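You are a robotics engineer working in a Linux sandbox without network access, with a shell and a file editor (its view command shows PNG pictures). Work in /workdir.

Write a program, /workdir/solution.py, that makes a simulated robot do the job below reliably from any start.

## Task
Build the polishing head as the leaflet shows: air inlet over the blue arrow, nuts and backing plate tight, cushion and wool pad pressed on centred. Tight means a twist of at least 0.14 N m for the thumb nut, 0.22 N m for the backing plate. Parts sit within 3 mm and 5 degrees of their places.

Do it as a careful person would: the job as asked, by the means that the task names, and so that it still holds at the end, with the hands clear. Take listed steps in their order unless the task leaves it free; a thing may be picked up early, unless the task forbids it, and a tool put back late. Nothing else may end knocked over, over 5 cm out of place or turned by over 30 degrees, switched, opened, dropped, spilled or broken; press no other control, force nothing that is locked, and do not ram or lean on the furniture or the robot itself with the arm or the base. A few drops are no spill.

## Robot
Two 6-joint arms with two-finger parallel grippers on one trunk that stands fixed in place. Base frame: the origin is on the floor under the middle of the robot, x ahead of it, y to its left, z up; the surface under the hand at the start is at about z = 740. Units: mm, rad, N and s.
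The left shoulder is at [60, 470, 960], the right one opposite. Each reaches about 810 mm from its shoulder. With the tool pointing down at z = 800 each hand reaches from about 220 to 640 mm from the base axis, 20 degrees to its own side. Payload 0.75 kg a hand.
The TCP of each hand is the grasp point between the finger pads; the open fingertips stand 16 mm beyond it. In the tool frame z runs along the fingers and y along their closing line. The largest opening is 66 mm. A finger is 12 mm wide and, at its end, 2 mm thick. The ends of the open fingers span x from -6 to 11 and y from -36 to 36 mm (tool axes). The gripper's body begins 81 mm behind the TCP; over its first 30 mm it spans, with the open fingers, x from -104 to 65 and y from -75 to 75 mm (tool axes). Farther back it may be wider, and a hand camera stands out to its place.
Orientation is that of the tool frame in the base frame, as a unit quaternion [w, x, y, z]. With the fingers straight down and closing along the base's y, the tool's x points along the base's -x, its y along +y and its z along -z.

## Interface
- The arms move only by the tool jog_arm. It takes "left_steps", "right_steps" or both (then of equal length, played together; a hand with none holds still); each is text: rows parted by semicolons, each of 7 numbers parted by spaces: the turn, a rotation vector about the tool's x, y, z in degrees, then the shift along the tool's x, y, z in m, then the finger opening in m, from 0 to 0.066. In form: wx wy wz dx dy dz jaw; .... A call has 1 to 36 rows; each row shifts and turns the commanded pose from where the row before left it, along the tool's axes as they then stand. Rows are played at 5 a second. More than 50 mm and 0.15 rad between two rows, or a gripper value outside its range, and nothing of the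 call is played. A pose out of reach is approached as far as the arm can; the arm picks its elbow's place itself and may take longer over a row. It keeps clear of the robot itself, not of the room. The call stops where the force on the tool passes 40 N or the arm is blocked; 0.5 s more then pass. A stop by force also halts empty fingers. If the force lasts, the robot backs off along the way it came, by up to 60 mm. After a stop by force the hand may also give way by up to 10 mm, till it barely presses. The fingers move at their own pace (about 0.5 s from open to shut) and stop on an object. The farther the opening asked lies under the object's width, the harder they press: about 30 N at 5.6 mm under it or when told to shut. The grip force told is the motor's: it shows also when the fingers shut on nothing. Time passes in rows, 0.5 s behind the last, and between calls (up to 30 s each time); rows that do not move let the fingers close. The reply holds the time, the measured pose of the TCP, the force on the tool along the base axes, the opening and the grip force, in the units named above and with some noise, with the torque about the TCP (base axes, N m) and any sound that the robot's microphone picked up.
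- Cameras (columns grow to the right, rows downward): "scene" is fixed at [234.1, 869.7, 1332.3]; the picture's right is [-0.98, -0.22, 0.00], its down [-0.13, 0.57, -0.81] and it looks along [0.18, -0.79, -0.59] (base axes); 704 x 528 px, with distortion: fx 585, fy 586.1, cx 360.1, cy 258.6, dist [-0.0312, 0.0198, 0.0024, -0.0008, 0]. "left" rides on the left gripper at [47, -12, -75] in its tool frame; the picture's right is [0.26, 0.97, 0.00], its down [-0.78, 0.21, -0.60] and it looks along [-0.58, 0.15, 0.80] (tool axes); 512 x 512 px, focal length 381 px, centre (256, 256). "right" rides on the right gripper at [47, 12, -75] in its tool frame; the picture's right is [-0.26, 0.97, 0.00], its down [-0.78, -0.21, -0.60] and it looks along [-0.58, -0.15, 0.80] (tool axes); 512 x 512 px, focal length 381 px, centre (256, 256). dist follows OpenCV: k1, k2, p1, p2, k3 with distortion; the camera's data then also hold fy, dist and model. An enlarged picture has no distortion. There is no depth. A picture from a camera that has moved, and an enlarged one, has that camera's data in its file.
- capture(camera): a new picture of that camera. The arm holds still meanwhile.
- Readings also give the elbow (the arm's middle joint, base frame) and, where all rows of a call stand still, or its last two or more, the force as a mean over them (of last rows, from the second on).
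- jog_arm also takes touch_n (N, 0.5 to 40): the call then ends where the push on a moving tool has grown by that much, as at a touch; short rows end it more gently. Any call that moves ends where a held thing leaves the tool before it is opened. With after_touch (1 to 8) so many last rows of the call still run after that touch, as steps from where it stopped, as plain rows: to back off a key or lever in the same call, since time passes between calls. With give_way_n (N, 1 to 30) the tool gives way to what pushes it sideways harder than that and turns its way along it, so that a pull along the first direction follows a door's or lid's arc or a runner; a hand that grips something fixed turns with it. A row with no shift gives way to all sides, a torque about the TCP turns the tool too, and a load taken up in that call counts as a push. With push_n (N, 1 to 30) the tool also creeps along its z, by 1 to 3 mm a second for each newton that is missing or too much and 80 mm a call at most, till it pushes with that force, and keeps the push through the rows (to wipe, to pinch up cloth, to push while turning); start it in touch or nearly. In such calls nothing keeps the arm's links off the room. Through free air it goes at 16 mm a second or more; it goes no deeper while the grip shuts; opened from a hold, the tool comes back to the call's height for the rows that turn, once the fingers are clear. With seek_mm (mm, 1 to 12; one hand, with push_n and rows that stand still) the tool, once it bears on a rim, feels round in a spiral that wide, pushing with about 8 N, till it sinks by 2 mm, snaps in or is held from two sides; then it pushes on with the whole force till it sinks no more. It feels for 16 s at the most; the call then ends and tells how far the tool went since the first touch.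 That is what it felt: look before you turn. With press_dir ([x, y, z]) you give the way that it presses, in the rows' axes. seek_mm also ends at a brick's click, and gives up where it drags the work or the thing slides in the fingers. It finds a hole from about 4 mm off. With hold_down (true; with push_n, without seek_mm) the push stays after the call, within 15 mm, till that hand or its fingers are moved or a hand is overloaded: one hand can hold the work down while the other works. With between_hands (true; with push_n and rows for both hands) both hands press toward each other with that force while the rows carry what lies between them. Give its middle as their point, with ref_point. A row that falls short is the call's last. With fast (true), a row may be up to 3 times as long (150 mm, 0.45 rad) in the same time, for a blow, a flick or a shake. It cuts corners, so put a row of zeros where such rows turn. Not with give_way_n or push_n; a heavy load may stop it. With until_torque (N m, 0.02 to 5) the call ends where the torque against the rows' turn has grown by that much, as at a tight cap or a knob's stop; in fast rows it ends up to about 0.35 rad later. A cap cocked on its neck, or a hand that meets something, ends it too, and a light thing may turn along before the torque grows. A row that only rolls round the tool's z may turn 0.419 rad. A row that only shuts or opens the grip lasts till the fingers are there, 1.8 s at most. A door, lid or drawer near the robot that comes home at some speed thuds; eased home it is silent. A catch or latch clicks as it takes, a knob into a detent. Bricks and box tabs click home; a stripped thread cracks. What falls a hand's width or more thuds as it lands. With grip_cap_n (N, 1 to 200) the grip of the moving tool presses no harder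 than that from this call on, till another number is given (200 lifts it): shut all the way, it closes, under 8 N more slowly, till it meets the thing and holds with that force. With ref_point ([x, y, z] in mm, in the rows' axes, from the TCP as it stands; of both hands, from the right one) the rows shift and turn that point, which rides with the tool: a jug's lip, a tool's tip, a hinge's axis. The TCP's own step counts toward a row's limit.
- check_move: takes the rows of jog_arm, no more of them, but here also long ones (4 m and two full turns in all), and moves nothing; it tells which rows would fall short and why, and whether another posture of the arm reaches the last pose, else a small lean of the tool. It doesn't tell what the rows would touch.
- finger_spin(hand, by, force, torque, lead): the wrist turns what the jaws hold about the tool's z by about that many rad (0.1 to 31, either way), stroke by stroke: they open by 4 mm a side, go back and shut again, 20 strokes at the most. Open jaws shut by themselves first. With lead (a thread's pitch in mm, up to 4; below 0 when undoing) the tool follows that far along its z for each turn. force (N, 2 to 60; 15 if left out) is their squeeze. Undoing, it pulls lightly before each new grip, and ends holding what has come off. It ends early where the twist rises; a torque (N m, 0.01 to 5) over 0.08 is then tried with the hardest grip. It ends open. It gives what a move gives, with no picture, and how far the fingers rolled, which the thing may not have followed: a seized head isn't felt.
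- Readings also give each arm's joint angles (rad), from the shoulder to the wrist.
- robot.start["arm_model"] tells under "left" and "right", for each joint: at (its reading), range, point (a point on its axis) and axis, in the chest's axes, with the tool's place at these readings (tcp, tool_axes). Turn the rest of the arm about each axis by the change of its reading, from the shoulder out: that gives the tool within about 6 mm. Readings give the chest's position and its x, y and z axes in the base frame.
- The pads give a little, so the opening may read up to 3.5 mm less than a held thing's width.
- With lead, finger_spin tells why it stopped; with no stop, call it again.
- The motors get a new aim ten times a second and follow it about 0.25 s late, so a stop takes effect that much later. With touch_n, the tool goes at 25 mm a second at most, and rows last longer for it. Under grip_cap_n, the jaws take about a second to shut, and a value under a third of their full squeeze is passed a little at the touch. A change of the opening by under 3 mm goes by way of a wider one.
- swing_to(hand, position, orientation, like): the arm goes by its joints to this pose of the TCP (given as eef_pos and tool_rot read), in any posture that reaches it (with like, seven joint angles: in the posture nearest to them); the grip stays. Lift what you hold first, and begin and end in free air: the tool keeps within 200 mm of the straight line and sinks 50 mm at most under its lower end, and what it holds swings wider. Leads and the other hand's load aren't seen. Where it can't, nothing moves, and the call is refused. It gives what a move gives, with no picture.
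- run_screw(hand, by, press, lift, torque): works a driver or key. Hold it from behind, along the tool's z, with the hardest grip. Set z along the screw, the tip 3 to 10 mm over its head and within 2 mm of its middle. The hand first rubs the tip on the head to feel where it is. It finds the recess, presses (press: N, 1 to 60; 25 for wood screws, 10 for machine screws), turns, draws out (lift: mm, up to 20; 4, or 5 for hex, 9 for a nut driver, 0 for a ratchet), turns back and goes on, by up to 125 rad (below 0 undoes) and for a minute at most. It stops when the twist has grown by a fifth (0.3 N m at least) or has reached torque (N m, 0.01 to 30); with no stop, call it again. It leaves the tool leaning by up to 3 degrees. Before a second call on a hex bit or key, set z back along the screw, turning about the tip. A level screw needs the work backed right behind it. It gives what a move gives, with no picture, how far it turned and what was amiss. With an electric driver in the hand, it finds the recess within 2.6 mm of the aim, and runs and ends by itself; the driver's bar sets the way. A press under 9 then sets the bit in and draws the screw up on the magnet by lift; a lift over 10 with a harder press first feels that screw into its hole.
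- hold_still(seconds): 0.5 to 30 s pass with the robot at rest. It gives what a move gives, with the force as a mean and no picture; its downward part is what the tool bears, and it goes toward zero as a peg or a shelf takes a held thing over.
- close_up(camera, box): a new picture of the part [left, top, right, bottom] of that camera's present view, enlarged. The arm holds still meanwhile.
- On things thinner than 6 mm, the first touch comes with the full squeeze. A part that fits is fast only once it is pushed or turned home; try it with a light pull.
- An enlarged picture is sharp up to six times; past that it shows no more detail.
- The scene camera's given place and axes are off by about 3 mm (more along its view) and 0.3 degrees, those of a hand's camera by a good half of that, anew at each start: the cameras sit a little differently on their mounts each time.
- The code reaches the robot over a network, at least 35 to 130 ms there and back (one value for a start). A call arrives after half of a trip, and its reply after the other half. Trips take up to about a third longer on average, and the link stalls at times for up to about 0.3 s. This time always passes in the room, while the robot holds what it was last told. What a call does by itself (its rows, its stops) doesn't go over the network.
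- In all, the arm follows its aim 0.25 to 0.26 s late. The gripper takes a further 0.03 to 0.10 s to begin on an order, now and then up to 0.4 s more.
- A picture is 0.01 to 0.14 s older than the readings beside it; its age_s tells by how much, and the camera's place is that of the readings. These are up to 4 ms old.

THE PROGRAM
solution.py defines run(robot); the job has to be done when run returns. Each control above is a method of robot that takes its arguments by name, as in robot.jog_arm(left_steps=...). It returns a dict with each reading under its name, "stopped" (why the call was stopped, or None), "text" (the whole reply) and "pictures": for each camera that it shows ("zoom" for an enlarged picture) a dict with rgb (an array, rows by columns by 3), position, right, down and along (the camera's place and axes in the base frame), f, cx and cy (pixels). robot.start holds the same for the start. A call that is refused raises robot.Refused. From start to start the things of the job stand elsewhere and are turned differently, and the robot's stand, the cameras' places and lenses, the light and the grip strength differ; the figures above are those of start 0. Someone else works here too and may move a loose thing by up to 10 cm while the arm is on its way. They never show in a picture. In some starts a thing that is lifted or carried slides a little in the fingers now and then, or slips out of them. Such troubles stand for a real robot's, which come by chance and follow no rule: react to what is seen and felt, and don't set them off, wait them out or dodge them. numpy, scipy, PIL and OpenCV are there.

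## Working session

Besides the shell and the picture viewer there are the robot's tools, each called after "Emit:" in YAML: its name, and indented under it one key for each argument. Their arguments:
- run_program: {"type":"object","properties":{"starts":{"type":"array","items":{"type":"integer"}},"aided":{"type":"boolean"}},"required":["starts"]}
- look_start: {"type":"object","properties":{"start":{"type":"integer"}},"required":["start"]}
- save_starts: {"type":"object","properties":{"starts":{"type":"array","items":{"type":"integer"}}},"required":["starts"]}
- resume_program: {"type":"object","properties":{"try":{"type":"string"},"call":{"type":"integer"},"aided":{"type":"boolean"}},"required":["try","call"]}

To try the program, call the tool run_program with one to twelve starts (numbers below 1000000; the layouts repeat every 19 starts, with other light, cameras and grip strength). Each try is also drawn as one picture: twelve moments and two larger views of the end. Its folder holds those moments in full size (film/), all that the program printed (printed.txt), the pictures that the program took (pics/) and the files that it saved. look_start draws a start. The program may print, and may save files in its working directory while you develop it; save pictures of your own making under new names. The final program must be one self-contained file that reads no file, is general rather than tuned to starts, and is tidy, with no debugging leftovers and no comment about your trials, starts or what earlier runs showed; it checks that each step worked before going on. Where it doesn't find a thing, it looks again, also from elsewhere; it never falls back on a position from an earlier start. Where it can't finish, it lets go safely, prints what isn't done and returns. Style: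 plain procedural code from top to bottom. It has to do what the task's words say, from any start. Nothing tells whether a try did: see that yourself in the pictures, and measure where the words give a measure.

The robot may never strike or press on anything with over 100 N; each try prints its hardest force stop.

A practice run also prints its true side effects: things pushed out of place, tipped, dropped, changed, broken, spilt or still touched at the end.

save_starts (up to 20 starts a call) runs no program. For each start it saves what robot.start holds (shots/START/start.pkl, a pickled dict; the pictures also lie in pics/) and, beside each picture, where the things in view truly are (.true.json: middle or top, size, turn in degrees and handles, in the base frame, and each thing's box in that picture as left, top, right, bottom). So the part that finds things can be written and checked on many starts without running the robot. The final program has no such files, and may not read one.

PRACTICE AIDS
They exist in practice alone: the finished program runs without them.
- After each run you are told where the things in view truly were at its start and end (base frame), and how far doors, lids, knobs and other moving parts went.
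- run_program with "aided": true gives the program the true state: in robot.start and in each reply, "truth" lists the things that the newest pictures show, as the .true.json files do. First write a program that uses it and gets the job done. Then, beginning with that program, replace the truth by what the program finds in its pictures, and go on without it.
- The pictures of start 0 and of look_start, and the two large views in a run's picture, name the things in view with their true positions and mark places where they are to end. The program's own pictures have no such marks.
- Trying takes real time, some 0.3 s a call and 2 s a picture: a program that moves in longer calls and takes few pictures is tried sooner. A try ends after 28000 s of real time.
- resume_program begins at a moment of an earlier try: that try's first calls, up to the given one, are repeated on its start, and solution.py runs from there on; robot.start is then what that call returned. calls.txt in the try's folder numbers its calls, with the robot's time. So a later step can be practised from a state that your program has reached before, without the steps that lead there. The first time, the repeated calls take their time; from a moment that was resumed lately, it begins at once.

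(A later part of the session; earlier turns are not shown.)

```bash
cd /workdir/dev; cat see.py survey.py
```

```text
# ---------------------------------------------------------------- looking with a hand

def picture(camera):
    call('hold_still', seconds=0.5)
    return call('capture', camera=camera)['pictures'][camera]


def enlarged(camera, P):
    """A close-up round the points P, which are given in the camera's frame."""
    lens = world['lenses'][camera]
    u = pixels(lens, P)
    full = np.array(lens['rgb'].shape[1::-1])
    low, high = np.clip(u.min(axis=0), 0, full), np.clip(u.max(axis=0), 0, full)
    size = np.clip(((high - low) / full).max(), 0.17, 1) * full
    corner = np.clip((low + high - size) / 2, 0, full - size)
    return call('close_up', camera=camera, box=[int(v) for v in (*corner, *(corner + size))])['pictures']['zoom']


def alone(kind):
    return [(SHAPES[kind], np.eye(4))]


def shapes_of(parts, frame):
    return [(SHAPES[part['kind']], inv(frame) @ part['pose']) for part in parts]


def look(hand, group, T, sigma, reach, others=(), trials=((0,) * 6,)):
    """Fit a group that is expected at T in a close-up; others are things that may hide it."""
    call('hold_still', seconds=0.5)
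    camera = camera_pose(hand)
    prior = inv(camera) @ T
    P = edge_samples(group, prior)[0]
    P = apply(prior, P[::5])
    pic = enlarged(hand, np.concatenate([P + [dx, dy, 0] for dx, dy in ring(reach + 3, 4)]))
    blockers = [(bulk(hand_corners(reading('grip_width', hand))[:2]), inv(arms[hand]['eye']))]
    blockers += [(shape, inv(camera) @ A) for shape, A in others]
    fit = fit_pose(pic, group, prior, sigma, blockers, reach, trials)
    note_fit(pic, group, fit, prior, blockers)
    return {'pose': camera @ fit['pose'], 'score': fit['score'] * min(1, fit['count'] / 40),
            'pic': pic, 'camera': camera}


def view_pose(hand, p, azimuth, tilt, distance):
    """Tool pose from which the hand's camera sees p a little above the fingertips."""
    T = tool_at(np.zeros(3), azimuth, tilt)
    camera = T @ arms[hand]['eye']
    return shift(*(p - apply(camera, unit([0, -0.15, 1]) * distance))) @ T


# ---------------------------------------------------------------- calibration

def find_eye(hand):
    """Where the hand's camera truly sits, from the open fingers in its picture."""
    arm = arms[hand]
    fit = fit_pose(picture(hand), [(finger_edges(reading('grip_width', hand)), np.eye(4))],
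                   inv(arm['eye']), [3, 3, 3, 0.2, 0.2, 0.2], trials=[(0, 0, z, 0, 0, 0) for z in range(-10, 11, 2)], keep=4)
    log('eye', fit['score'], inv(fit['pose'])[:3, 3] - arm['eye'][:3, 3])
    if fit['score'] > 0.58:
        arm['eye'] = inv(fit['pose'])
    return fit['score'] > 0.58


def fit_errors():
    """Fit the arms' error terms and the mounting flange's place to all views of it."""
    def misses(x):
        W, out = pose(rot_z(x[3]), x[:3]), [[(x[2] - TABLE) / 3]]
        for hand, error in zip(HANDS, x[4:].reshape(2, -1)):
            out.append((error - ERROR_MEAN) / ERROR_SIGMA)
            for read, q, seen in arms[hand]['views']:
                out.append(untwist(inv(true_from_read(hand, read, q, error)) @ W @ seen) / ([0.7] * 3 + [0.15] * 3))
        return np.concatenate(out)

    W = world['flange']
    x = np.r_[W[:3, 3], heading(W[:3, 0]), arms['left']['error'], arms['right']['error']]
    x = least_squares(misses, x, x_scale='jac', max_nfev=6).x
    log('calib', x[:4], np.sqrt(np.mean(misses(x) ** 2)))
    world['flange'] = pose(rot_z(x[3]), x[:3])
    for hand, error in zip(HANDS, x[4:].reshape(2, -1)):
        arms[hand]['error'] = error
        arms[hand]['goal'] = tool_pose(hand)


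def wake(hand):
    """Learn the arm's friction and its camera's place, high over the table."""
    use(hand)
    p = [430, arms[hand]['side'] * 180, TABLE + 250]
    travel(hand, tool_at(p, outward(hand, p), 0), p[2], 66)
    reset_aim(hand)
    measure_friction(hand)
    for turn in (0, 40, -40):
        travel(hand, tool_at(p, outward(hand, p) + turn, 0), p[2])
        if find_eye(hand):
            return
    raise Trouble('the %s camera does not show its fingers' % hand)


def calibrate(hand):
    """Look at the mounting flange from several sides to learn how the readings are off."""
    arm, group = arms[hand], alone('flange')
    use(hand)
    for turn, tilt, distance in ((0, 10, 330), (-50, 0, 300), (-60, 25, 260), (0, 25, 260),
                                 (60, 25, 260), (50, 0, 300), (0, -10, 250), (0, 0, 230)):
        W = world['flange']
        T = view_pose(hand, apply(W, [0, 0, 30]), outward(hand, W[:3, 3]) + turn, tilt, distance)
        travel(hand, within_reach(hand, raised(T, max(0, TABLE + 160 - T[2, 3])), 580), TABLE + 140)
        reach, trials = 15, [(0,) * 6]
        if not arm['views']:
            reach, trials = 70, [(0, 0, z, 0, 0, yaw) for yaw in (-9, -6, -3, 0, 3, 6, 9) for z in (-10, 10)]
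        seen = look(hand, group, W, [50, 50, 50, 8, 8, 8], reach, trials=trials)
        if seen['score'] < 0.55 or reach > 15:
            seen = look(hand, group, seen['pose'], [50, 50, 50, 8, 8, 8], 5)
        if seen['score'] > 0.5:
            arm['views'].append((read_pose(hand), read_joints(hand), inv(seen['pose']) @ tool_pose(hand)))
            fit_errors()
    if len(arm['views']) < 4:
        raise Trouble('the %s hand could not see the mounting flange well' % hand)

# ---------------------------------------------------------------- finding things

# Kind: colour, least and most area seen (mm2), height of its middle, yaw after which it looks much the same.
LOOKS = {
    'flange': ('grey', 5000, 18000, 17, 90), 'motor': ('olive', 600, 5000, 35, 0),
    'clamp': ('blue', 2000, 8000, 7, 120), 'nut': ('yellow', 110, 900, 9, 0),
    'guard': ('yellow', 950, 5500, 9, 0), 'plate': ('black', 1100, 5000, 24, 0),
    'cushion': ('red', 600, 4500, 8, 0), 'pad': ('cream', 1200, 5500, 11, 0)}
BLUE_MARKS = {'flange': (FLANGE_TOP, 28, 52), 'motor': (31, 22, 48)}  # height, least and most radius
VIEWS = ((500, 70, -12), (330, 30, -12), (420, 430, -12), (660, 330, -5))  # x, y to the hand's side, tilt
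CELLS = np.stack(np.meshgrid(np.arange(600, 900, 10.0), np.arange(-700, 700, 10.0)), axis=-1)


def colour_masks(pic):
    """Sort the pixels by their colour against that of the table."""
    r, g, b = cv2.split(np.log(cv2.GaussianBlur(pic['rgb'].astype(np.float32), (0, 0), 1.0) + 3))
    brown = (np.abs(r - g - 0.21) < 0.1) & (np.abs(b - g + 0.22) < 0.13)
    red, blue, light = [c - np.median(c[brown]) if brown.any() else c for c in (r - g, b - g, g)]
    pale = (red < -0.075) & (red > -0.35) & (blue > -0.2)
    return {'table': (np.abs(red) < 0.075) & (np.abs(blue) < 0.14), 'yellow': blue < -0.35,
            'red': red > 0.3, 'blue': (red < -0.5) & (blue > 0.4),
            'cream': pale & (blue < 0.125) & (light > 0.2), 'olive': pale & (blue < 0.125) & (light < 0.2),
            'grey': pale & (blue > 0.125) & (light > 0.1), 'black': pale & (blue > 0.125) & (light < 0.1)}


def patches(pic, masks, camera, kind):
    """Places of the patches on the table that have this kind's colour and size."""
    colour, least, most, height, _ = LOOKS[kind]
    mask = cv2.morphologyEx(masks[colour].astype(np.uint8), cv2.MORPH_OPEN, np.ones((2, 2)))
    mask = cv2.morphologyEx(mask, cv2.MORPH_CLOSE, np.ones((5, 5)))
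    count, labels, stats, middles = cv2.connectedComponentsWithStats(mask)
    places = []
    for k in range(1, count):
        ray = camera[:3, :3] @ np.r_[(middles[k] + 0.5 - [pic['cx'], pic['cy']]) / pic['f'], 1]
        depth = (world['flange'][2, 3] + height - camera[2, 3]) / min(ray[2], -0.01)
        area = stats[k, cv2.CC_STAT_AREA] * (depth / pic['f']) ** 2 / max(-ray[2], 0.01)
        if least < area < most and unit(ray)[2] < -0.55:
            distance = cv2.distanceTransform((labels != k).astype(np.uint8), cv2.DIST_L2, 3) * depth / pic['f']
            if masks['table'][(distance > 15) & (distance < 45)].mean() > 0.25:
                places.append(camera[:3, 3] + depth * ray - height * UP)
    return places


def blue_heading(seen, kind):
    """The heading, from the thing's axis, of the blue arrow or inlet in the picture; None if it doesn't show."""
    pic, camera, (height, near, far) = seen['pic'], seen['camera'], BLUE_MARKS[kind]
    rgb = pic['rgb'].astype(float)
    rows, columns = np.nonzero(rgb[..., 2] > 1.6 * rgb[..., 0] + 10)
    rays = np.c_[columns + 0.5 - pic['cx'], rows + 0.5 - pic['cy'], np.full(len(rows), pic['f'])] @ camera[:3, :3].T
    scale = (seen['pose'][2, 3] + height - camera[2, 3]) / np.minimum(rays[:, 2], -1)
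    out = (camera[:3, 3] + scale[:, None] * rays - seen['pose'][:3, 3])[:, :2]
    on = np.abs(np.linalg.norm(out, axis=1) - (near + far) / 2) < (far - near) / 2
    if (scale[on] ** 2).sum() < 45 or norm(unit(out[on]).mean(axis=0)) < 0.95:
        return None
    return heading(out[on].mean(axis=0))


def match(hand, kind, place):
    """How well, and in which pose, a close-up shows a thing of this kind near the place."""
    if kind == 'flange':
        sigma, others, period, reach = [50, 50, 50, 8, 8, 360], [], 90, 25
    elif kind in LOOKS:
        sigma, others, period, reach = [15, 15, 2, 0.5, 0.5, 360], scenery(None), LOOKS[kind][4], 25 if kind == 'motor' else 10
    else:
        sigma, others, period, reach = [15, 15, 2, 1.5, 1.5, 360], scenery(None), KINDS[kind]['turn'], 5 + KINDS[kind]['solids'][0][2] / 2
    seen = look(hand, alone(kind), shift(*place), sigma, reach, others,
                [(0, 0, 0, 0, 0, yaw) for yaw in range(0, max(period, 1), 5)])
    if kind in BLUE_MARKS and seen['score'] > 0.3:
        mark = blue_heading(seen, kind)
        log('mark', mark)
        if mark is None:
            return min(seen['score'], 0.4), seen['pose']
        T = seen['pose'] @ pose(rot_z(mark + 180 * (kind == 'flange') - heading(seen['pose'][:3, 0])))
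        seen = look(hand, alone(kind), T, sigma, 5, others, [(0, 0, 0, 0, 0, yaw) for yaw in range(-9, 10, 3)])
    log('identify', kind, place, seen['score'], heading(seen['pose'][:3, 0]), 'dz', seen['pose'][2, 3] - place[2])
    return seen['score'], upright(seen['pose'], place[2])


def identify(hand, kinds, place):
    """Which of the kinds is near the place, and its pose; that is None where the close-ups leave a doubt."""
    best, kind, T = 0, kinds[0], None
    for other in kinds:
        score, A = match(hand, other, place)
        if score > best + 0.03:
            best, kind, T = score, other, A
    world['doubts'] = [other for other in world['doubts'] if norm(place - other) > 30]
    if 0.3 < best <= 0.5:
        world['doubts'].append(place)
    return (kind, T) if best > 0.5 else (kinds[0], None)


def view(hand, p, turn, tilt):
    use(hand)
    travel(hand, within_reach(hand, view_pose(hand, p, outward(hand, p) + turn, tilt, 420), 575), TABLE + 280, 66)
    pic = picture(hand)
    return hand, pic, colour_masks(pic)


def views():
    """One view of the table after another, then of the doubtful places; later rounds look from other sides."""
    for turn in (0, 50, -50):
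        world['doubts'] = []
        for hand in sorted(HANDS, key=lambda hand: hand != world['working']):
            for x, y, tilt in VIEWS:
                yield view(hand, np.array([x, arms[hand]['side'] * y, TABLE]), turn, tilt)
        for p in world['doubts'][:3]:
            yield view('left' if p[1] > 0 else 'right', p, turn, -15)


def find_flange():
    for hand, pic, masks in views():
        for place in patches(pic, masks, camera_pose(hand), 'flange'):
            T = identify(hand, ['flange'], place)[1]
            if T is not None:
                world['flange'] = T
                return
    raise Trouble('the mounting flange was not found')


def note_bare_table(hand, pic, masks):
    """Remember where the table is seen; what covers it widely counts as rising towards the back."""
    P = apply(inv(camera_pose(hand)), np.dstack([CELLS, np.full(CELLS.shape[:2], world['flange'][2, 3])]))
    world['bare'] |= cv2.remap(masks['table'].astype(np.uint8), pixels(pic, P).astype(np.float32), None,
                               cv2.INTER_NEAREST) > 0
    covered = 1 - cv2.morphologyEx(world['bare'].astype(np.uint8), cv2.MORPH_OPEN, np.ones((4, 4)))
    covered = cv2.morphologyEx(covered, cv2.MORPH_OPEN, np.ones((13, 13)), borderValue=0)
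    solids = np.dstack([CELLS, 24 * covered, TABLE + 10 + 14 * covered.cumsum(axis=1).clip(0, 20)])[::3, ::3]
    world['furniture'] = solids[solids[..., 2] > 0]


def ways_to_lie(name):
    """The kinds that a part may be found as."""
    tilts = FALLS[name]['tilts'] if name in world['fallen'] and name in FALLS else ()
    return [name] + [(name, tilt) for tilt in tilts if not (name in CLINGING and tilt == 180)]


def find_parts(least_views=1):
    """Find all loose parts anew."""
    loose = [part for part in world['parts'] if not part['seated']]
    for part in loose:
        part.update(kind=part['name'], pose=None, sure=len(ways_to_lie(part['name'])) == 1)
    for count, (hand, pic, masks) in enumerate(views(), 1):
        note_bare_table(hand, pic, masks)
        for name in dict.fromkeys(part['name'] for part in loose):
            for place in patches(pic, masks, camera_pose(hand), name):
                missing = [part for part in loose if part['name'] == name and part['pose'] is None]
                known = [part['pose'][:2, 3] for part in loose if part['name'] == name and part['pose'] is not None]
                if missing and all(norm(p - place[:2]) > 16 for p in known):
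                    missing[0]['kind'], missing[0]['pose'] = identify(hand, ways_to_lie(name), place)
        if count >= least_views and all(part['pose'] is not None for part in loose):
            return
```

```bash
cd /workdir/dev; cat job.py screw.py main.py
```

```text
# ---------------------------------------------------------------- picking and placing

GRIP = shift(*TIP) @ shift(0, 0, -4)  # where the fingers hold a part, in the tool frame


def safe_height():
    """Height of the fingertips at which they pass over all parts."""
    return obstacles()[:, 3].max() + 25


def park(hand):
    side = arms[hand]['side']
    travel(hand, tool_at([270, side * 620, world['chest'][2] + 40], side * 35, 0), world['chest'][2], 66)


def use(hand):
    """Make this hand the working one, with the other out of its way."""
    if world['working'] != hand:
        park(world['working'])
    world['working'] = hand


def scenery(without):
    parts = [part for part in world['parts'] if part is not without and part['pose'] is not None]
    return [(SHAPES['flange'], world['flange'])] + shapes_of(parts, np.eye(4))


def built(without):
    """The mounting flange and the parts on it, as a group."""
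    return alone('flange') + [(SHAPES[part['kind']], part['seat']) for part in world['parts']
                              if part['seated'] and part is not without]


def grips(hand, kind):
    return arms[hand]['jaw'] == 0 and abs(reading('grip_width', hand) + 1.3 - KINDS[kind]['width']) < 3


def step_to(hand, T, point):
    trim(hand, point, miss(hand, point) * [1, 1, 0.5, 1, 1, 1])
    follow(hand, [T])


def rise(hand, height, jaw=None):
    move(hand, raised(arms[hand]['goal'], height), jaw, step=9)


def reach_down(hand, goal):
    """Take the open fingers down round a part; they must not land on anything."""
    for T in between(arms[hand]['goal'], goal, 4):
        step_to(hand, T, TIP)
        log('   reach', miss(hand), reading('force', hand))
        if miss(hand)[2] < -9 or miss(hand)[2] < -1.5 and reading('force', hand)[2] > 7:
            if T[2, 3] - miss(hand)[2] > goal[2, 3] + 5:
                raise Trouble('the fingers landed on something')
            ease_off(hand)
            return rise(hand, 1)


def see_work(hand, part, T):
    """Where the mounting flange is, seen past the part at T."""
    for reach in (4, 15):
        seen = look(hand, built(part), world['flange'], [reach, reach, 3, 0.4, 0.4, reach / 6], reach,
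                    [(SHAPES[part['kind']], T)])
        if seen['score'] > 0.4:
            return seen['pose']
    raise Trouble('the work is not where it was')


def see_held(hand, part):
    """Find how the part lies in the fingers; it may have slid or turned between them."""
    kind = part['kind']
    group = [(SHAPES[kind], inv(GRIP) @ part['held'])]
    slides = [(0, 0, z, 0, pitch, 0) for z in (0, 4, 8) for pitch in range(-20, 21, 5)]
    for sigma, reach, trials, least in (([2, 2, 2, 3, 3, 3], 3, [(0,) * 6], 0.55), ([8, 2, 8, 3, 15, 4], 8, slides, 0.4)):
        if not grips(hand, kind):
            raise Trouble('the %s is not in the fingers' % part['name'])
        seen = look(hand, group, tool_pose(hand) @ GRIP, sigma, reach, trials=trials)
        if seen['score'] > least:
            part['held'] = inv(tool_pose(hand)) @ seen['pose'] @ group[0][1]
            log('held', kind, seen['score'], reading('grip_width', hand), untwist(inv(tool_pose(hand) @ GRIP) @ seen['pose']))
            return
    raise Trouble('the %s lies badly in the fingers' % part['name'])


def see_seated(hand, part):
    """The pose of a part on the work, and how far that is from its seat (mm and degrees)."""
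    W = see_work(hand, part, world['flange'] @ part['seat'])
    seen = look(hand, alone(part['kind']), W @ part['seat'], [3, 3, 5, 3, 3, 3], 5, [(s, W @ A) for s, A in built(part)])
    error = untwist(inv(W @ part['seat']) @ seen['pose'])
    log('seated', part['kind'], seen['score'], error, near_truth(part))
    if seen['score'] < 0.4:
        if part['turns'] < 1.5:
            part.update(seated=False, pose=None, turns=0)
            world['fallen'].add(part['name'])
        raise Trouble('the %s is not on its seat' % part['kind'])
    return seen['pose'], error


def draw_in(hand, part):
    """At arm's length the shoulder can't raise the motor, so first draw it in just over the table."""
    way = plan_drawing_in(hand, part)
    log('draw in', way[-1:])
    if len(way):
        follow(hand, [shift(*step) @ arms[hand]['goal'] for step in way])
        part['pose'] = shift(*way[-1]) @ part['pose']


def check_lie(hand, part):
    """See from close by which way up a part lies that has fallen."""
    kind, place = part['kind'], part['pose'][:3, 3]
    part['pose'] = None
    part['kind'], T = identify(hand, ways_to_lie(part['name']), place)
    log('LIE', kind, part['kind'], [(t[0], t[1].get('tilt')) for t in truth(part['name']) if norm(np.array(t[0][:2]) - place[:2]) < 30])
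    part.update(pose=T, sure=True)
    if part['kind'] != kind or T is None:
        raise Trouble('the %s does not lie as it seemed to' % part['name'])


def pick(hand, part, azimuth, tilt):
    kind = part['kind']
    above = over_tips(kind)
    travel(hand, raised(grasp_pose(kind, part['pose'][:3, 3], azimuth, tilt), above + 20), safe_height(), opening(kind))
    if not part['sure']:
        check_lie(hand, part)
    seen = look(hand, alone(kind), part['pose'], [10, 10, 1.5, 0.3, 0.3, 3], 10, scenery(part),
                [(0, 0, z, 0, 0, 0) for z in (-4, -2, 0, 2, 4)])
    log('pick', kind, seen['score'], untwist(inv(part['pose']) @ seen['pose']))
    if seen['score'] < 0.45 or np.abs(seen['pose'][:3, 3] - part['pose'][:3, 3]).max() > 8:
        part['pose'] = None
        raise Trouble('the %s is not where it was' % part['name'])
    part['pose'] = seen['pose']
    grasp = grasp_pose(kind, part['pose'][:3, 3], azimuth, tilt)
    move(hand, raised(grasp, above + 6), step=10)
    settle(hand, side=1.5, height=3, turn=1.5, tries=4)
    reach_down(hand, grasp)
    settle(hand, side=1.2, height=1.2, turn=1.2, tries=4)
    log('grasp', miss(hand))
    set_jaw(hand, 0)
    log('width', reading('grip_width', hand), reading('gripper_force', hand), miss(hand))
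    if not grips(hand, kind):
        raise Trouble('the fingers missed the ' + part['name'])
    part['held'] = inv(tool_pose(hand)) @ part['pose']
    rise(hand, 25)
    if part['name'] == 'motor':
        draw_in(hand, part)
    see_held(hand, part)


def set_down(hand, part, T, entry, push, floor=-10):
    """Lower the held part towards the pose T until it bears or is floor mm over it; tells how far over T it is."""
    point, goal, forces = part['held'][:3, 3], T @ inv(part['held']), []
    height = entry + 12
    move(hand, raised(goal, height), step=10)
    while height > -6 - push:
        error = miss(hand, point)
        gap = height - error[2] - entry
        height -= 0.5 if 0 < gap < 3.5 and norm(error[:2]) > 0.6 else 1.5 if gap < 8 else 3
        step_to(hand, raised(goal, height), point)
        forces.append(reading('force', hand)[2])
        log('   low', height, miss(hand, point), reading('force', hand))
        if height - miss(hand, point)[2] < floor or len(forces) > 3 and forces[-1] > np.median(forces[1:8]) + push:
            break
    log('rest', part['kind'], height - miss(hand, point)[2])
    return height - miss(hand, point)[2]


def ease_off(hand):
    """Stop pressing, and stay where the tool has come to rest."""
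    arms[hand]['trim'] *= 0.5
    rise(hand, -miss(hand)[2])


def let_go(hand, part):
    """Open the fingers a little and lift them clear of the part."""
    part['held'] = None
    set_jaw(hand, KINDS[part['kind']]['width'] + 8)
    log('open', miss(hand), reading('force', hand))
    arms[hand]['trim'] = np.zeros(6)
    rise(hand, over_tips(part['kind']) + 14 + max(0, -miss(hand)[2]))


def press_on(hand, part):
    """Press on the middle of a part with the shut fingertips till it takes; more would peel off what is under it."""
    _, turn, tilt = lean_of(hand, arms[hand]['goal'])
    top = apply(part['pose'], [0, 0, KINDS[part['kind']]['height']])
    goal, forces = tool_at(top, outward(hand, top) + turn, tilt), []
    move(hand, raised(goal, 14), 0, step=10)
    settle(hand, side=1.5, height=3, turn=2, tries=4)
    for height in np.r_[12:4:-2, 4:-20:-1]:
        step_to(hand, raised(goal, height), TIP)
        forces.append(reading('force', hand)[2])
        log('   press', height, miss(hand), reading('force', hand))
        if 'snap' in world['heard'] or len(forces) > 3 and forces[-1] > np.median(forces[1:5]) + 14:
            break
    arms[hand]['trim'] *= 0.5
    rise(hand, 25 - miss(hand)[2])


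def bring_over(hand, part, T, height):
    """Carry the held part gently, and no higher than it takes, to this height over the pose T."""
    goal = raised(T @ inv(part['held']), height)
    go_by(hand, plan_carry(part, way_across(hand, arms[hand]['goal'], goal, 0.4)), goal, pace=0.4)


def put_on_table(hand, part, T):
    bring_over(hand, part, T, 25)
    see_held(hand, part)
    set_down(hand, part, T, 0, 4)
    ease_off(hand)
    part['pose'] = T
    let_go(hand, part)


def put_on_work(hand, part):
    """Line the held part up with its seat by eye, and lower it; where it catches, try a little aside."""
    kind, entry = part['kind'], KINDS[part['kind']]['entry']
    clings = kind in CLINGING
    bring_over(hand, part, world['flange'] @ part['seat'], entry + 20)
    for aside in [(0, 0), (0, 0), *ring(0.9, 4)]:
        see_held(hand, part)
        W = see_work(hand, part, tool_pose(hand) @ part['held'])
        world['heard'] = ''
        rest = set_down(hand, part, shift(*aside, 0) @ W @ part['seat'], entry, 6, 4.5 if clings else -10)
        if clings:
            break
        ease_off(hand)
        if rest < entry - 3.5:
            break
        rise(hand, entry + 20 - rest)
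    else:
        raise Trouble('the %s does not go on' % kind)
    let_go(hand, part)
    part['pose'] = None
    part['pose'], error = see_seated(hand, part)
    if norm(error[:2]) > (2.2 if clings else 3.5) or abs(error[2]) > 3.5 or norm(error[3:]) > 4.5:
        raise Trouble('the %s sits badly' % kind)
    if clings and 'snap' not in world['heard']:
        press_on(hand, part)
    if clings and world['heard'].rfind('snap') <= world['heard'].rfind('pop'):
        if kind in world['fallen']:
            part['kind'] = (kind, 180)
        raise Trouble('the %s does not cling' % kind)
    part.update(pose=world['flange'] @ part['seat'], seated=True)


def swing_upright(hand, part):
    """Grip a fallen part at a slant, swing the hand over, and set the part down or let it drop the last bit."""
    (name, tilt), leans = part['kind'], KINDS[part['kind']]['leans']
    pick(hand, part, heading(part['pose'][:3, 0]), leans[0])
    swing = leans[0] - leans[1]
    T = (part['pose'] @ shift(0, 0, rest_height(name, tilt - swing)) @ pose(rot([0, np.radians(swing), 0]))
         @ shift(0, 0, -rest_height(name, tilt)))
    lowest = apply(T @ inv(part['held']), np.concatenate(hand_corners(66)[2:]))[:, 2].min()
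    floor = max(part['pose'][2, 3] + 10 - lowest, -10)
    goal = raised(T @ inv(part['held']), max(floor, 0) + 30)
    rise(hand, 20)
    go_by(hand, way_across(hand, arms[hand]['goal'], goal, 0.4), goal, pace=0.4)
    see_held(hand, part)
    set_down(hand, part, raised(T, max(floor, 0)), 0, 4, min(floor, 0))
    ease_off(hand)
    let_go(hand, part)
    part['pose'] = None


def set_upright(part):
    """Stand a fallen part up, or first take it to where a hand has room for that."""
    plan = plan_righting(part)
    log('RIGHT', part['kind'], plan)
    use(plan['hand'])
    if plan['spot'] is None:
        part['pose'] = pose(rot_z(plan['yaw']), part['pose'][:3, 3])
        return swing_upright(plan['hand'], part)
    pick(plan['hand'], part, plan['azimuth'], plan['tilt'])
    put_on_table(plan['hand'], part, pose(rot_z(plan['yaw']), plan['spot']))


def carry(part, aside=False):
    """Take a part one leg further: to its seat, or to the table where it needs another grip or the other hand."""
    if part['pose'] is None:
        find_parts()
    if part['pose'] is None:
        part['pose'] = world['flange'] @ part['seat']  # it may have dropped onto the work; the pick looks first
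    if part['kind'] != part['name']:
        return set_upright(part)
    leg, period = plan_leg(part, aside), KINDS[part['kind']]['turn']
    log('LEG', part['kind'], leg)
    use(leg['hand'])
    pick(leg['hand'], part, leg['azimuth'], leg['tilt'])
    yaw = heading(part['pose'][:3, 0]) + leg['turn']
    if leg['spot'] is not None:
        return put_on_table(leg['hand'], part, pose(rot_z(yaw), leg['spot']))
    turn = yaw - heading((world['flange'] @ part['seat'])[:3, 0])
    part['seat'] = part['seat'] @ pose(rot_z(period * round(turn / period) if period else turn))
    put_on_work(leg['hand'], part)


def make_room():
    """Move the parts that the head would shut in to where they are easy to reach."""
    for k, part in enumerate(world['parts']):
        if k and part['pose'] is not None and gets_shut_in(part, world['parts'][:k]):
            carry(part, aside=True)


def mount(part):
    for _ in range(9):
        if part['seated']:
            return
        carry(part)
    raise Trouble('no way was found to carry the ' + part['name'])


def put_back(hand, part):
    """Set a held part down where it was picked up, however it lies in the fingers."""
    T = upright(part['pose'], part['pose'][2, 3])
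    bring_over(hand, part, T, 35)
    set_down(hand, part, T, 18, 4)
    ease_off(hand)


def back_off():
    """After a failed step: put back what the hand still holds, and take the hand up."""
    hand = world['working']
    for _ in range(4):
        try:
            call('hold_still', seconds=1.0)
            for part in world['parts']:
                if part['held'] is not None:
                    if arms[hand]['jaw'] == 0 and reading('grip_width', hand) > 3:
                        put_back(hand, part)
                    part.update(held=None, pose=None)
                    world['fallen'].add(part['name'])
            if arms[hand]['jaw'] == 0 and reading('grip_width', hand) > 3:
                set_jaw(hand, min(66, reading('grip_width', hand) + 9))
            return rise(hand, max(0, safe_height() - apply(tool_pose(hand), TIP)[2]))
        except Trouble as trouble:
            print('While backing off:', trouble)

# ---------------------------------------------------------------- screwing
# The fingers swing round the part's upright axis, so the tool may lean where
# the arm can't reach it from straight above. A post holds what the swings need.
# free: turns that are made in long strokes; step: degrees between readings of the twist
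# after them; twist: the reading that counts as tight, with room for the wrist's friction.

THREADS = {'nut': dict(pitch=1.0, free=5.4, step=10, twist=0.24), 'plate': dict(pitch=1.25, free=3.3, step=7, twist=0.34)}


def swing(post, azimuth, jaw, drop=0.0):
    n = int(abs(azimuth - post['azimuth']) / (7 - post['tilt'] / 10)) + 1
    follow(post['hand'], [grasp_pose(post['kind'], post['place'] - k * drop * UP,
                                     post['azimuth'] + k * (azimuth - post['azimuth']), post['tilt'], 4.5)
                          for k in np.linspace(0, 1, n + 1)[1:]], jaw)
    post.update(azimuth=azimuth, place=post['place'] - drop * UP)


def take_post(part):
    """Bring the open fingers round a part on its thread."""
    hand, tilt, end, start = part['strokes'] = part['strokes'] or plan_strokes(part)
    kind = part['kind']
    log('POST', kind, hand, tilt, end, start)
    use(hand)
    travel(hand, raised(grasp_pose(kind, part['pose'][:3, 3], start, tilt, 4.5), 22), safe_height(), KINDS[kind]['width'] + 6)
    T, error = see_seated(hand, part)
    reach_down(hand, grasp_pose(kind, T[:3, 3], start, tilt, 4.5))
    return dict(hand=hand, kind=kind, tilt=tilt, start=start, end=end, azimuth=start, place=T[:3, 3], high=error[2])


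def turn(post, part, degrees):
    """Turn the part on clockwise; tells the twist that the wrist then feels."""
    hand, kind = post['hand'], post['kind']
    drop = degrees / 360 * THREADS[kind]['pitch']
    swing(post, post['azimuth'] - degrees, 0, drop)
    if not grips(hand, kind):
        raise Trouble('the fingers slipped off the ' + kind)
    part.update(turns=part['turns'] + degrees / 360, seat=raised(part['seat'], -drop), pose=raised(part['pose'], -drop))
    twist = -np.dot(reading('torque', hand), read_pose(hand)[:3, 2]) / np.cos(np.radians(post['tilt']))
    log('  turn', part['turns'], post['azimuth'], 'w', reading('grip_width', hand), 'T', twist, miss(hand), reading('force', hand), near_truth(part))
    return twist


def bear_down(post):
    """Grip the part and lean on it lightly, so that it isn't lifted off before its thread has caught."""
    post['sunk'] = 3 + max(0, miss(post['hand'])[2])
    swing(post, post['azimuth'], 0, post['sunk'])


def swing_back(post):
    swing(post, post['start'], KINDS[post['kind']]['width'] + 6, -post.pop('sunk', 0))
    settle(post['hand'], side=1.5, height=1.5, turn=2, tries=3)


def run_down(part):
    """Turn the part on in long strokes till it is nearly home."""
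    mount(part)
    post, thread = take_post(part), THREADS[part['kind']]
    while part['turns'] < thread['free'] - 0.05:
        if post['azimuth'] != post['start']:
            swing_back(post)
        if part['turns'] < 1:
            bear_down(post)
        part['idle'].append(turn(post, part, min(post['start'] - post['end'], 360 * (thread['free'] - part['turns']))))
    let_go(post['hand'], part)


def tighten(part):
    """Turn the part on in short steps till the twist is high twice, or the grip can give no more:
    then the part prises the fingers apart or rolls along them."""
    post, thread = take_post(part), THREADS[part['kind']]
    hand, idle, most = post['hand'], np.clip(np.median(part['idle']), -0.1, 0.05), thread['twist']
    twists, widths, places, slips, slipping = [0], [], [], 0, False
    for _ in range(800 // thread['step']):
        if slipping or post['azimuth'] - thread['step'] < post['end']:
            swing_back(post)
            widths, places = [], []
        twists.append(turn(post, part, thread['step']) - idle)
        widths.append(reading('grip_width', hand))
        places.append(miss(hand)[:2])
        slipping = widths[-1] > min(widths) + 0.5 or norm(places[-1] - places[-3:][0]) > 2
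        slips += slipping
        spent = slipping and (max(twists[-2:]) > 0.8 * most or slips > 2 and max(twists) > 0.65 * most)
        if spent or min(twists[-1], max(twists[-4:-1])) > most or twists[-1] > most + 0.08:
            log('TIGHT', part['kind'], 'idle', idle, 'turns', part['turns'], np.array(twists[-6:]), slipping, slips)
            return let_go(hand, part)
    raise Trouble('the %s does not get tight' % part['kind'])

# ---------------------------------------------------------------- the job

def survey():
    """Find the work, learn how each arm's readings are off, and find the parts."""
    find_flange()
    for hand in sorted(HANDS, key=lambda hand: hand != world['working']):
        calibrate(hand)
    find_parts(len(HANDS) * len(VIEWS))


def persist(action, *arguments, tries=5):
    for left in reversed(range(tries)):
        try:
            return action(*arguments)
        except Trouble as trouble:
            print('Setback:', trouble)
            log('TROUBLE', trouble)
            back_off()
            if not left:
                raise


def run(robot):
    set_up(robot)
    for name in FALLS:
        for tilt in FALLS[name]['tilts']:
            add_fallen_kind(name, tilt)
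    parts = [dict(name=kind, kind=kind, seat=seat, pose=None, held=None, seated=False, sure=True, turns=0, strokes=None, idle=[])
             for kind, seat in SEATS]
    world.update(parts=parts, fallen=set(), working='right', flange=shift(0, 0, TABLE), furniture=np.zeros((0, 4)),
                 bare=np.zeros(CELLS.shape[:2], bool))
    motor, clamp, *nuts, guard, plate, cushion, pad = parts
    steps = [('ready the %s hand' % hand, wake, hand) for hand in HANDS] + [('find the parts', survey), ('make room', make_room)]
    steps += [('put on the ' + part['kind'], mount, part) for part in (motor, clamp, *nuts)]
    steps += [('run a nut down', run_down, nut) for nut in nuts]
    steps += [('tighten a nut', tighten, nut) for nut in 2 * nuts[::-1]]
    steps += [('put on the guard', mount, guard), ('put on the plate', mount, plate),
              ('run the plate down', run_down, plate), ('tighten the plate', tighten, plate),
              ('press on the cushion', mount, cushion), ('press on the pad', mount, pad)]
    steps = resumed(robot, steps)
    try:
        while steps:
            checkpoint(steps)
            persist(*steps[0][1:])
            steps.pop(0)
        print('The polishing head is built.')
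    except Trouble as trouble:
        print('Gave up, as %s. Not done: %s.' % (trouble, ', '.join(dict.fromkeys(step[0] for step in steps))))
    try:
        final_snap()
        park(world['working'])
    except Trouble as trouble:
        print('The hand is not parked:', trouble)
```

```bash
cd /workdir/dev; cat dbg.py x2.py x5.py; cat /tmp/ed.py; cat /tmp/disc.py
```

```text
# ---- dev only
import time,traceback,sys
RECORD=[]
NAMES={'air motor':'motor','clamp flange':'clamp','thumb nut':'nut','splash guard':'guard','backing plate':'plate','foam cushion':'cushion','small wool pad':'pad'}
FITS=[0]; LOG=[]; SAVE=[True]; RESUME=None; STOP_AT=None
def truth_pose(t):
    p=np.array([*t['centre'][:2],740.]); a=0
    if t['name']=='air motor': a=t['yaw']-90; p-=rot_z(a)@[8.5,0,0]
    if t['name']=='clamp flange': a=t['yaw']+90; p-=rot_z(a)@[10,0,0]
    return pose(rot_z(a),p)
def note_fit(pic,group,fit,prior,blockers):
    FITS[0]+=1; T=fit['pose']; d=untwist(inv(prior)@T)
    LOG.append('     fit %d call %d %.2f n%d %s'%(FITS[0],CALLS[0],fit['score'],fit['count'],d))
    kinds=lambda g:[(next((k for k in SHAPES if SHAPES[k] is s),'hand'),A) for s,A in g]
    RECORD.append(dict(n=FITS[0],group=kinds(group),blockers=kinds(blockers),prior=prior,fit=fit['pose'],score=fit['score'],jaw=reading('grip_width',world['working']),camera=camera_pose(world['working']),flange=world['flange'],truth=world.get('truth'),by=sys._getframe(2).f_code.co_name))
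    if SAVE[0]:
        im=(255*(pic['rgb'][:,:,::-1]/255.)**.7).astype(np.uint8).copy()
        P,D=edge_samples(group,T); ok=in_view(pic,group,T,P,blockers)
        for p in pixels(pic,apply(T,P[ok])): cv2.circle(im,(int(p[0]*16),int(p[1]*16)),14,(0,255,0),-1,cv2.LINE_AA,4)
        cv2.putText(im,'%d %.2f n%d'%(FITS[0],fit['score'],fit['count']),(4,500),0,.6,(0,255,255),2)
        cv2.imwrite('fit%03d.jpg'%FITS[0],im,[cv2.IMWRITE_JPEG_QUALITY,80])
def log(*a):
    LOG.append('%.0f '%world['reply']['t']+' '.join(str(np.round(x,2)) if isinstance(x,(float,np.ndarray)) else str(x) for x in a))
def dump():
    pickle.dump(RECORD,open('fits.pkl','wb'))
    open('log.txt','w').write('\n'.join(LOG)+'\n')
def checkpoint(steps):
    pickle.dump((arms,{k:v for k,v in world.items() if k not in('robot','reply','lenses')},{c:{k:(v if k!='rgb' else v.shape) for k,v in p.items() if k not in('features','oriented')} for c,p in world['lenses'].items()},len(steps),CALLS[0]),open('ck_%02d.pkl'%len(steps),'wb'))
    log('STEP',len(steps),steps[0][0],'calls',CALLS[0],'cpu %.0f'%time.process_time())
    if STOP_AT==len(steps): raise Trouble('dev stop')
def resumed(robot,steps):
    if not RESUME: return steps
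    a,w,l,n,CALLS[0]=pickle.load(open(RESUME,'rb')); arms.update(a); mine=world['parts']
    for p,q in zip(mine,w.pop('parts')): p.update(q)
    for p in l.values(): p['rgb']=np.zeros(p['rgb'],np.uint8)
    world.update(w); world.setdefault('fallen',set()); world.update(robot=robot,reply=robot.start,lenses=l)
    return steps[-n:]
_set_up=set_up
def set_up(robot):
    if RESUME: world.update(robot=robot,reply=robot.start)
    else: _set_up(robot)
CALLS=[0]
_call=call
def call(name,**a):
    r=_call(name,**a); CALLS[0]+=1
    if r.get('stopped'): log('STOPPED',name,r['stopped'][:75],'|',reading('grip_width',world['working']),apply(tool_pose(world['working']),TIP))
    for line in r['text'].split('\n'):
        if name=='jog_arm' and not line.startswith(('left_','right_','chest','t:','stopped','left joints allow','right joints allow')): log('SOUND',line)
    if 'truth' in r: world['truth']=r['truth']
    return r
def truth(name): return [(t['centre'],{k:t[k] for k in t if k not in('name','centre','size','box','handles')}) for t in world.get('truth',[]) if NAMES.get(t['name'])==name]
def snap(name,p,half=90):
    lens=world['lenses']['scene']; C=inv(picture_pose(lens))
    z=enlarged('scene',apply(C,[np.array(p)+[x,y,z] for x in(-half,half) for y in(-half,half) for z in(0,2*half)]))
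    cv2.imwrite('snap_%s.jpg'%name,(255*(z['rgb'][:,:,::-1]/255.)**.7).astype(np.uint8))
def final_snap():
    park(world['working']); snap('end',world['flange'][:3,3],70)
def near_truth(part):
    p=(world['flange']@part['seat'])[:2,3]
    return [(t[0],t[1].get('yaw'),t[1].get('tilt')) for t in truth(part['name']) if norm(np.array(t[0][:2])-p)<25]
_run=run
def run(robot):
    try: _run(robot)
    except Exception: LOG.append(traceback.format_exc()); raise
    finally: dump()
_find_parts=find_parts
def find_parts(*a,**k):
    _find_parts(*a,**k)
    for p in world['parts']:
        if p['pose'] is None: log('MISSING',p['kind'],truth(p['kind']))
def run_down(part): pass
def tighten(part): pass
SEATS[-2:]=[(k,raised(T,4.9)) for k,T in SEATS[-2:]]
STOP_AT=20
_free=free_spots
def free_spots(part,solids): return _free(part,solids*[1,1,1,1]+[0,0,25,0]) or _free(part,solids)
def make_room():
    rng=np.random.default_rng(int(abs(arms['right']['error'][0])*1e6))
    P=world['parts']
    def state(part): return [(t[0],t[1].get('tilt')) for t in truth(part['name'])]
    def drop(part):
        if part['pose'] is None: find_parts()
        if part['pose'] is None or part['kind']!=part['name']: return False
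        world['fallen'].add(part['name'])
        if part['name']!='motor' and rng.random()<.5:
            for k in range(1+(part['name']=='nut')):
                part['kind']=(part['name'],180 if k==0 else 90)
                if k:
                    find_parts(); part=next((p for p in P if p['name']=='nut' and p['kind']==('nut',90)),None)
                    if part is None: break
                    part['pose']=part['pose']@pose(rot_z(180)); part['sure']=True
                for _ in range(3):
                    if part['pose'] is not None: set_upright(part)
            call('capture',camera='scene'); log('DROPPED flip',state(part) if part else None); return True
        leg=plan_leg(part,True); hand=leg['hand']; use(hand); pick(hand,part,leg['azimuth'],leg['tilt'])
        spots=free_spots(part,in_the_way(part)); spots=[s for s in spots if s[0]>350 and s[1]*arms[hand]['side']>50] or [leg['spot']]
        T=pose(rot_z(heading(part['pose'][:3,0])+leg['turn']),spots[rng.integers(len(spots))])
        h=rng.uniform(60,110); bring_over(hand,part,T,h)
        tip,turn,tilt=lean_of(hand,arms[hand]['goal'])
        for _ in range(20):
            new=tilt+rng.uniform(15,40)*rng.choice([-1,1]); G=tool_at(tip,outward(hand,tip)+turn,new)
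            if posture_costs(hand,G[None],.3)[0]<5: go_by(hand,[],G,pace=0.4); break
        set_jaw(hand,66); part.update(held=None,pose=None)
        call('hold_still',seconds=2.0); call('capture',camera='scene')
        log('DROPPED',part['name'],'h',h,'tilt',new-tilt,state(part))
        rise(hand,40)
        return True
    def right(name):
        for _ in range(7):
            mine=[p for p in P if p['name']==name and not p['seated']]
            if any(p['pose'] is None for p in mine):
                find_parts(); call('capture',camera='scene')
                log('FOUND',[(p['kind'],None if p['pose'] is None else p['pose'][:2,3].round()) for p in mine],state(mine[0]))
            if any(p['pose'] is None for p in mine): return log('RESULT lost',name)
            part=max(mine,key=lambda p:(p['kind']!=name,-abs(p['pose'][0,3]-380)))
            if part['kind']==name:
                leg=plan_leg(part,True); use(leg['hand'])
                travel(leg['hand'],raised(grasp_pose(name,part['pose'][:3,3],leg['azimuth'],leg['tilt']),over_tips(name)+20),safe_height(),opening(name))
                check_lie(leg['hand'],part); call('capture',camera='scene')
                return log('RESULT upright',name,state(part))
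            set_upright(part)
        log('RESULT not upright',name)
    for k in (2,5,6,0):
        part=P[k]; name=part['name']; log('TEST',name,'calls',CALLS[0])
        try:
            if persist(drop,part,tries=2): persist(right,name,tries=4)
        except Trouble as t: log('RESULT trouble',name,t)
        for p in P:
            if p['name']==name and p['pose'] is None: p.update(seated=True)
        world['fallen'].discard(name) if all(p['kind']==name for p in P if p['name']==name) else None
import sys; sys.path.insert(0,'/workdir/dev')
def sub(f,a,b):
    s=open('/workdir/dev/'+f).read(); assert s.count(a)==1,(f,a[:60],s.count(a)); open('/workdir/dev/'+f,'w').write(s.replace(a,b))
def cut(f,a,b,new):
    s=open('/workdir/dev/'+f).read(); i=s.index(a); j=s.index(b,i) if b else len(s); open('/workdir/dev/'+f,'w').write(s[:i]+new+s[j:])
import pickle,numpy as np,collections,glob
NAMES={'air motor':'motor','clamp flange':'clamp','thumb nut':'nut','splash guard':'guard','backing plate':'plate','foam cushion':'cushion','small wool pad':'pad'}
tab=collections.defaultdict(list)
for f in sorted(glob.glob('runs/048_start*/fits.pkl')):
    R=pickle.load(open(f,'rb')); groups=collections.OrderedDict()
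    for r in R:
        if r['by']!='match': continue
        k=r['group'][0][0]; name=k if isinstance(k,str) else k[0]
        if name=='flange': continue
        P=(r['camera']@r['prior'])[:3,3]
        key=(name,tuple(r['camera'][:3,3].round(-1)),tuple((P[:2]/25).round()))
        groups.setdefault(key,[]).append((k,r,P))
    for key,g in groups.items():
        ks=list(dict.fromkeys(k for k,_,_ in g))
        if len(ks)<2: continue
        P=g[0][2]; ts=[t for t in g[0][1]['truth'] or [] if NAMES.get(t['name'])==key[0] and np.linalg.norm(np.array(t['centre'][:2])-P[:2])<30]
        st=(key[0],int(round(ts[0].get('tilt',0)/10)*10) if ts else 'none')
        tab[st].append(([round([r['score'] for k2,r,_ in g if k2==k][-1],2) for k in ks],f[14:16],g[0][1]['n']))
for st in sorted(tab,key=str):
    v=[x for x in tab[st] if len(x[0])==max(len(y[0]) for y in tab[st])]; A=np.array([x[0] for x in v])
    print(st,len(v),'mean',A.mean(0).round(2),'min',A.min(0),'max',A.max(0),'wins',np.bincount((A-0.03*np.arange(A.shape[1]).clip(0,1)).argmax(1)))
    if len(v)<14 and st[1]!='none': print('    ',[(x[1],x[2],x[0]) for x in v[:8]])
```

```bash
cd /workdir; grep -n "TROUBLE\|STOPPED\|LIE\|HEADING\|MISSING" runs/051_start*/log.txt | cut -c1-220
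```

```text
runs/051_start74/log.txt:735:1466 TROUBLE a pose was out of the left arm's reach
runs/051_start75/log.txt:257:488 TROUBLE the nut is not where it was
runs/051_start75/log.txt:770:1655 TROUBLE a pose was out of the left arm's reach
runs/051_start76/log.txt:795:1642 TROUBLE the cushion is not where it was
runs/051_start77/log.txt:204:322 TROUBLE the motor does not go on
runs/051_start77/log.txt:256:400 LIE motor motor [([341.0, 17.0, 788.0], 0)]
runs/051_start77/log.txt:314:487 STOPPED jog_arm stopped in row 10 (left hand): the held thing left the tool; the commanded  | 0.2 [325.42 122.19 785.19]
runs/051_start77/log.txt:315:487 TROUBLE the left arm was stopped: stopped in row 10 (left hand): the held thing left the tool; the commanded pose is now the measured one
runs/051_start78/log.txt:129:252 TROUBLE the clamp is not where it was
runs/051_start78/log.txt:802:1749 TROUBLE a pose was out of the right arm's reach
runs/051_start78/log.txt:818:1770 TROUBLE a pose was out of the right arm's reach
runs/051_start80/log.txt:825:1623 TROUBLE the pad sits badly
runs/051_start81/log.txt:563:1677 HEADING [0.02 0.81 1.23]
runs/051_start81/log.txt:745:2118 TROUBLE the cushion is not where it was
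runs/051_start83/log.txt:282:539 TROUBLE the nut is not in the fingers
runs/051_start83/log.txt:283:541 STOPPED jog_arm stopped in row 1 (right hand): the held thing left the tool; the commanded  | 0.0 [592.04 -21.42 771.98]
runs/051_start83/log.txt:319:619 LIE nut nut [([584.0, -19.0, 747.0], 0)]
runs/051_start83/log.txt:390:729 LIE nut nut [([310.0, 237.0, 747.0], 0)]
runs/051_start83/log.txt:402:744 STOPPED jog_arm stopped in row 13 (left hand): the held thing left the tool; the commanded  | 0.0 [394.47 153.57 810.85]
runs/051_start83/log.txt:403:744 TROUBLE the left arm was stopped: stopped in row 13 (left hand): the held thing left the tool; the commanded pose is now the measured one
runs/051_start83/log.txt:425:787 LIE ('nut', 180) nut [([364.0, 210.0, 747.0], 180)]
runs/051_start83/log.txt:426:787 TROUBLE the nut does not lie as it seemed to
runs/051_start83/log.txt:465:848 TROUBLE the nut sits badly
runs/051_start83/log.txt:510:917 TROUBLE the fingers landed on something
runs/051_start83/log.txt:682:1636 TROUBLE the nut does not get tight
runs/051_start83/log.txt:688:1651 TROUBLE the fingers landed on something
runs/051_start83/log.txt:694:1660 TROUBLE the fingers landed on something
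runs/051_start83/log.txt:785:1796 TROUBLE the nut does not get tight
runs/051_start83/log.txt:876:1937 TROUBLE the nut does not get tight
```

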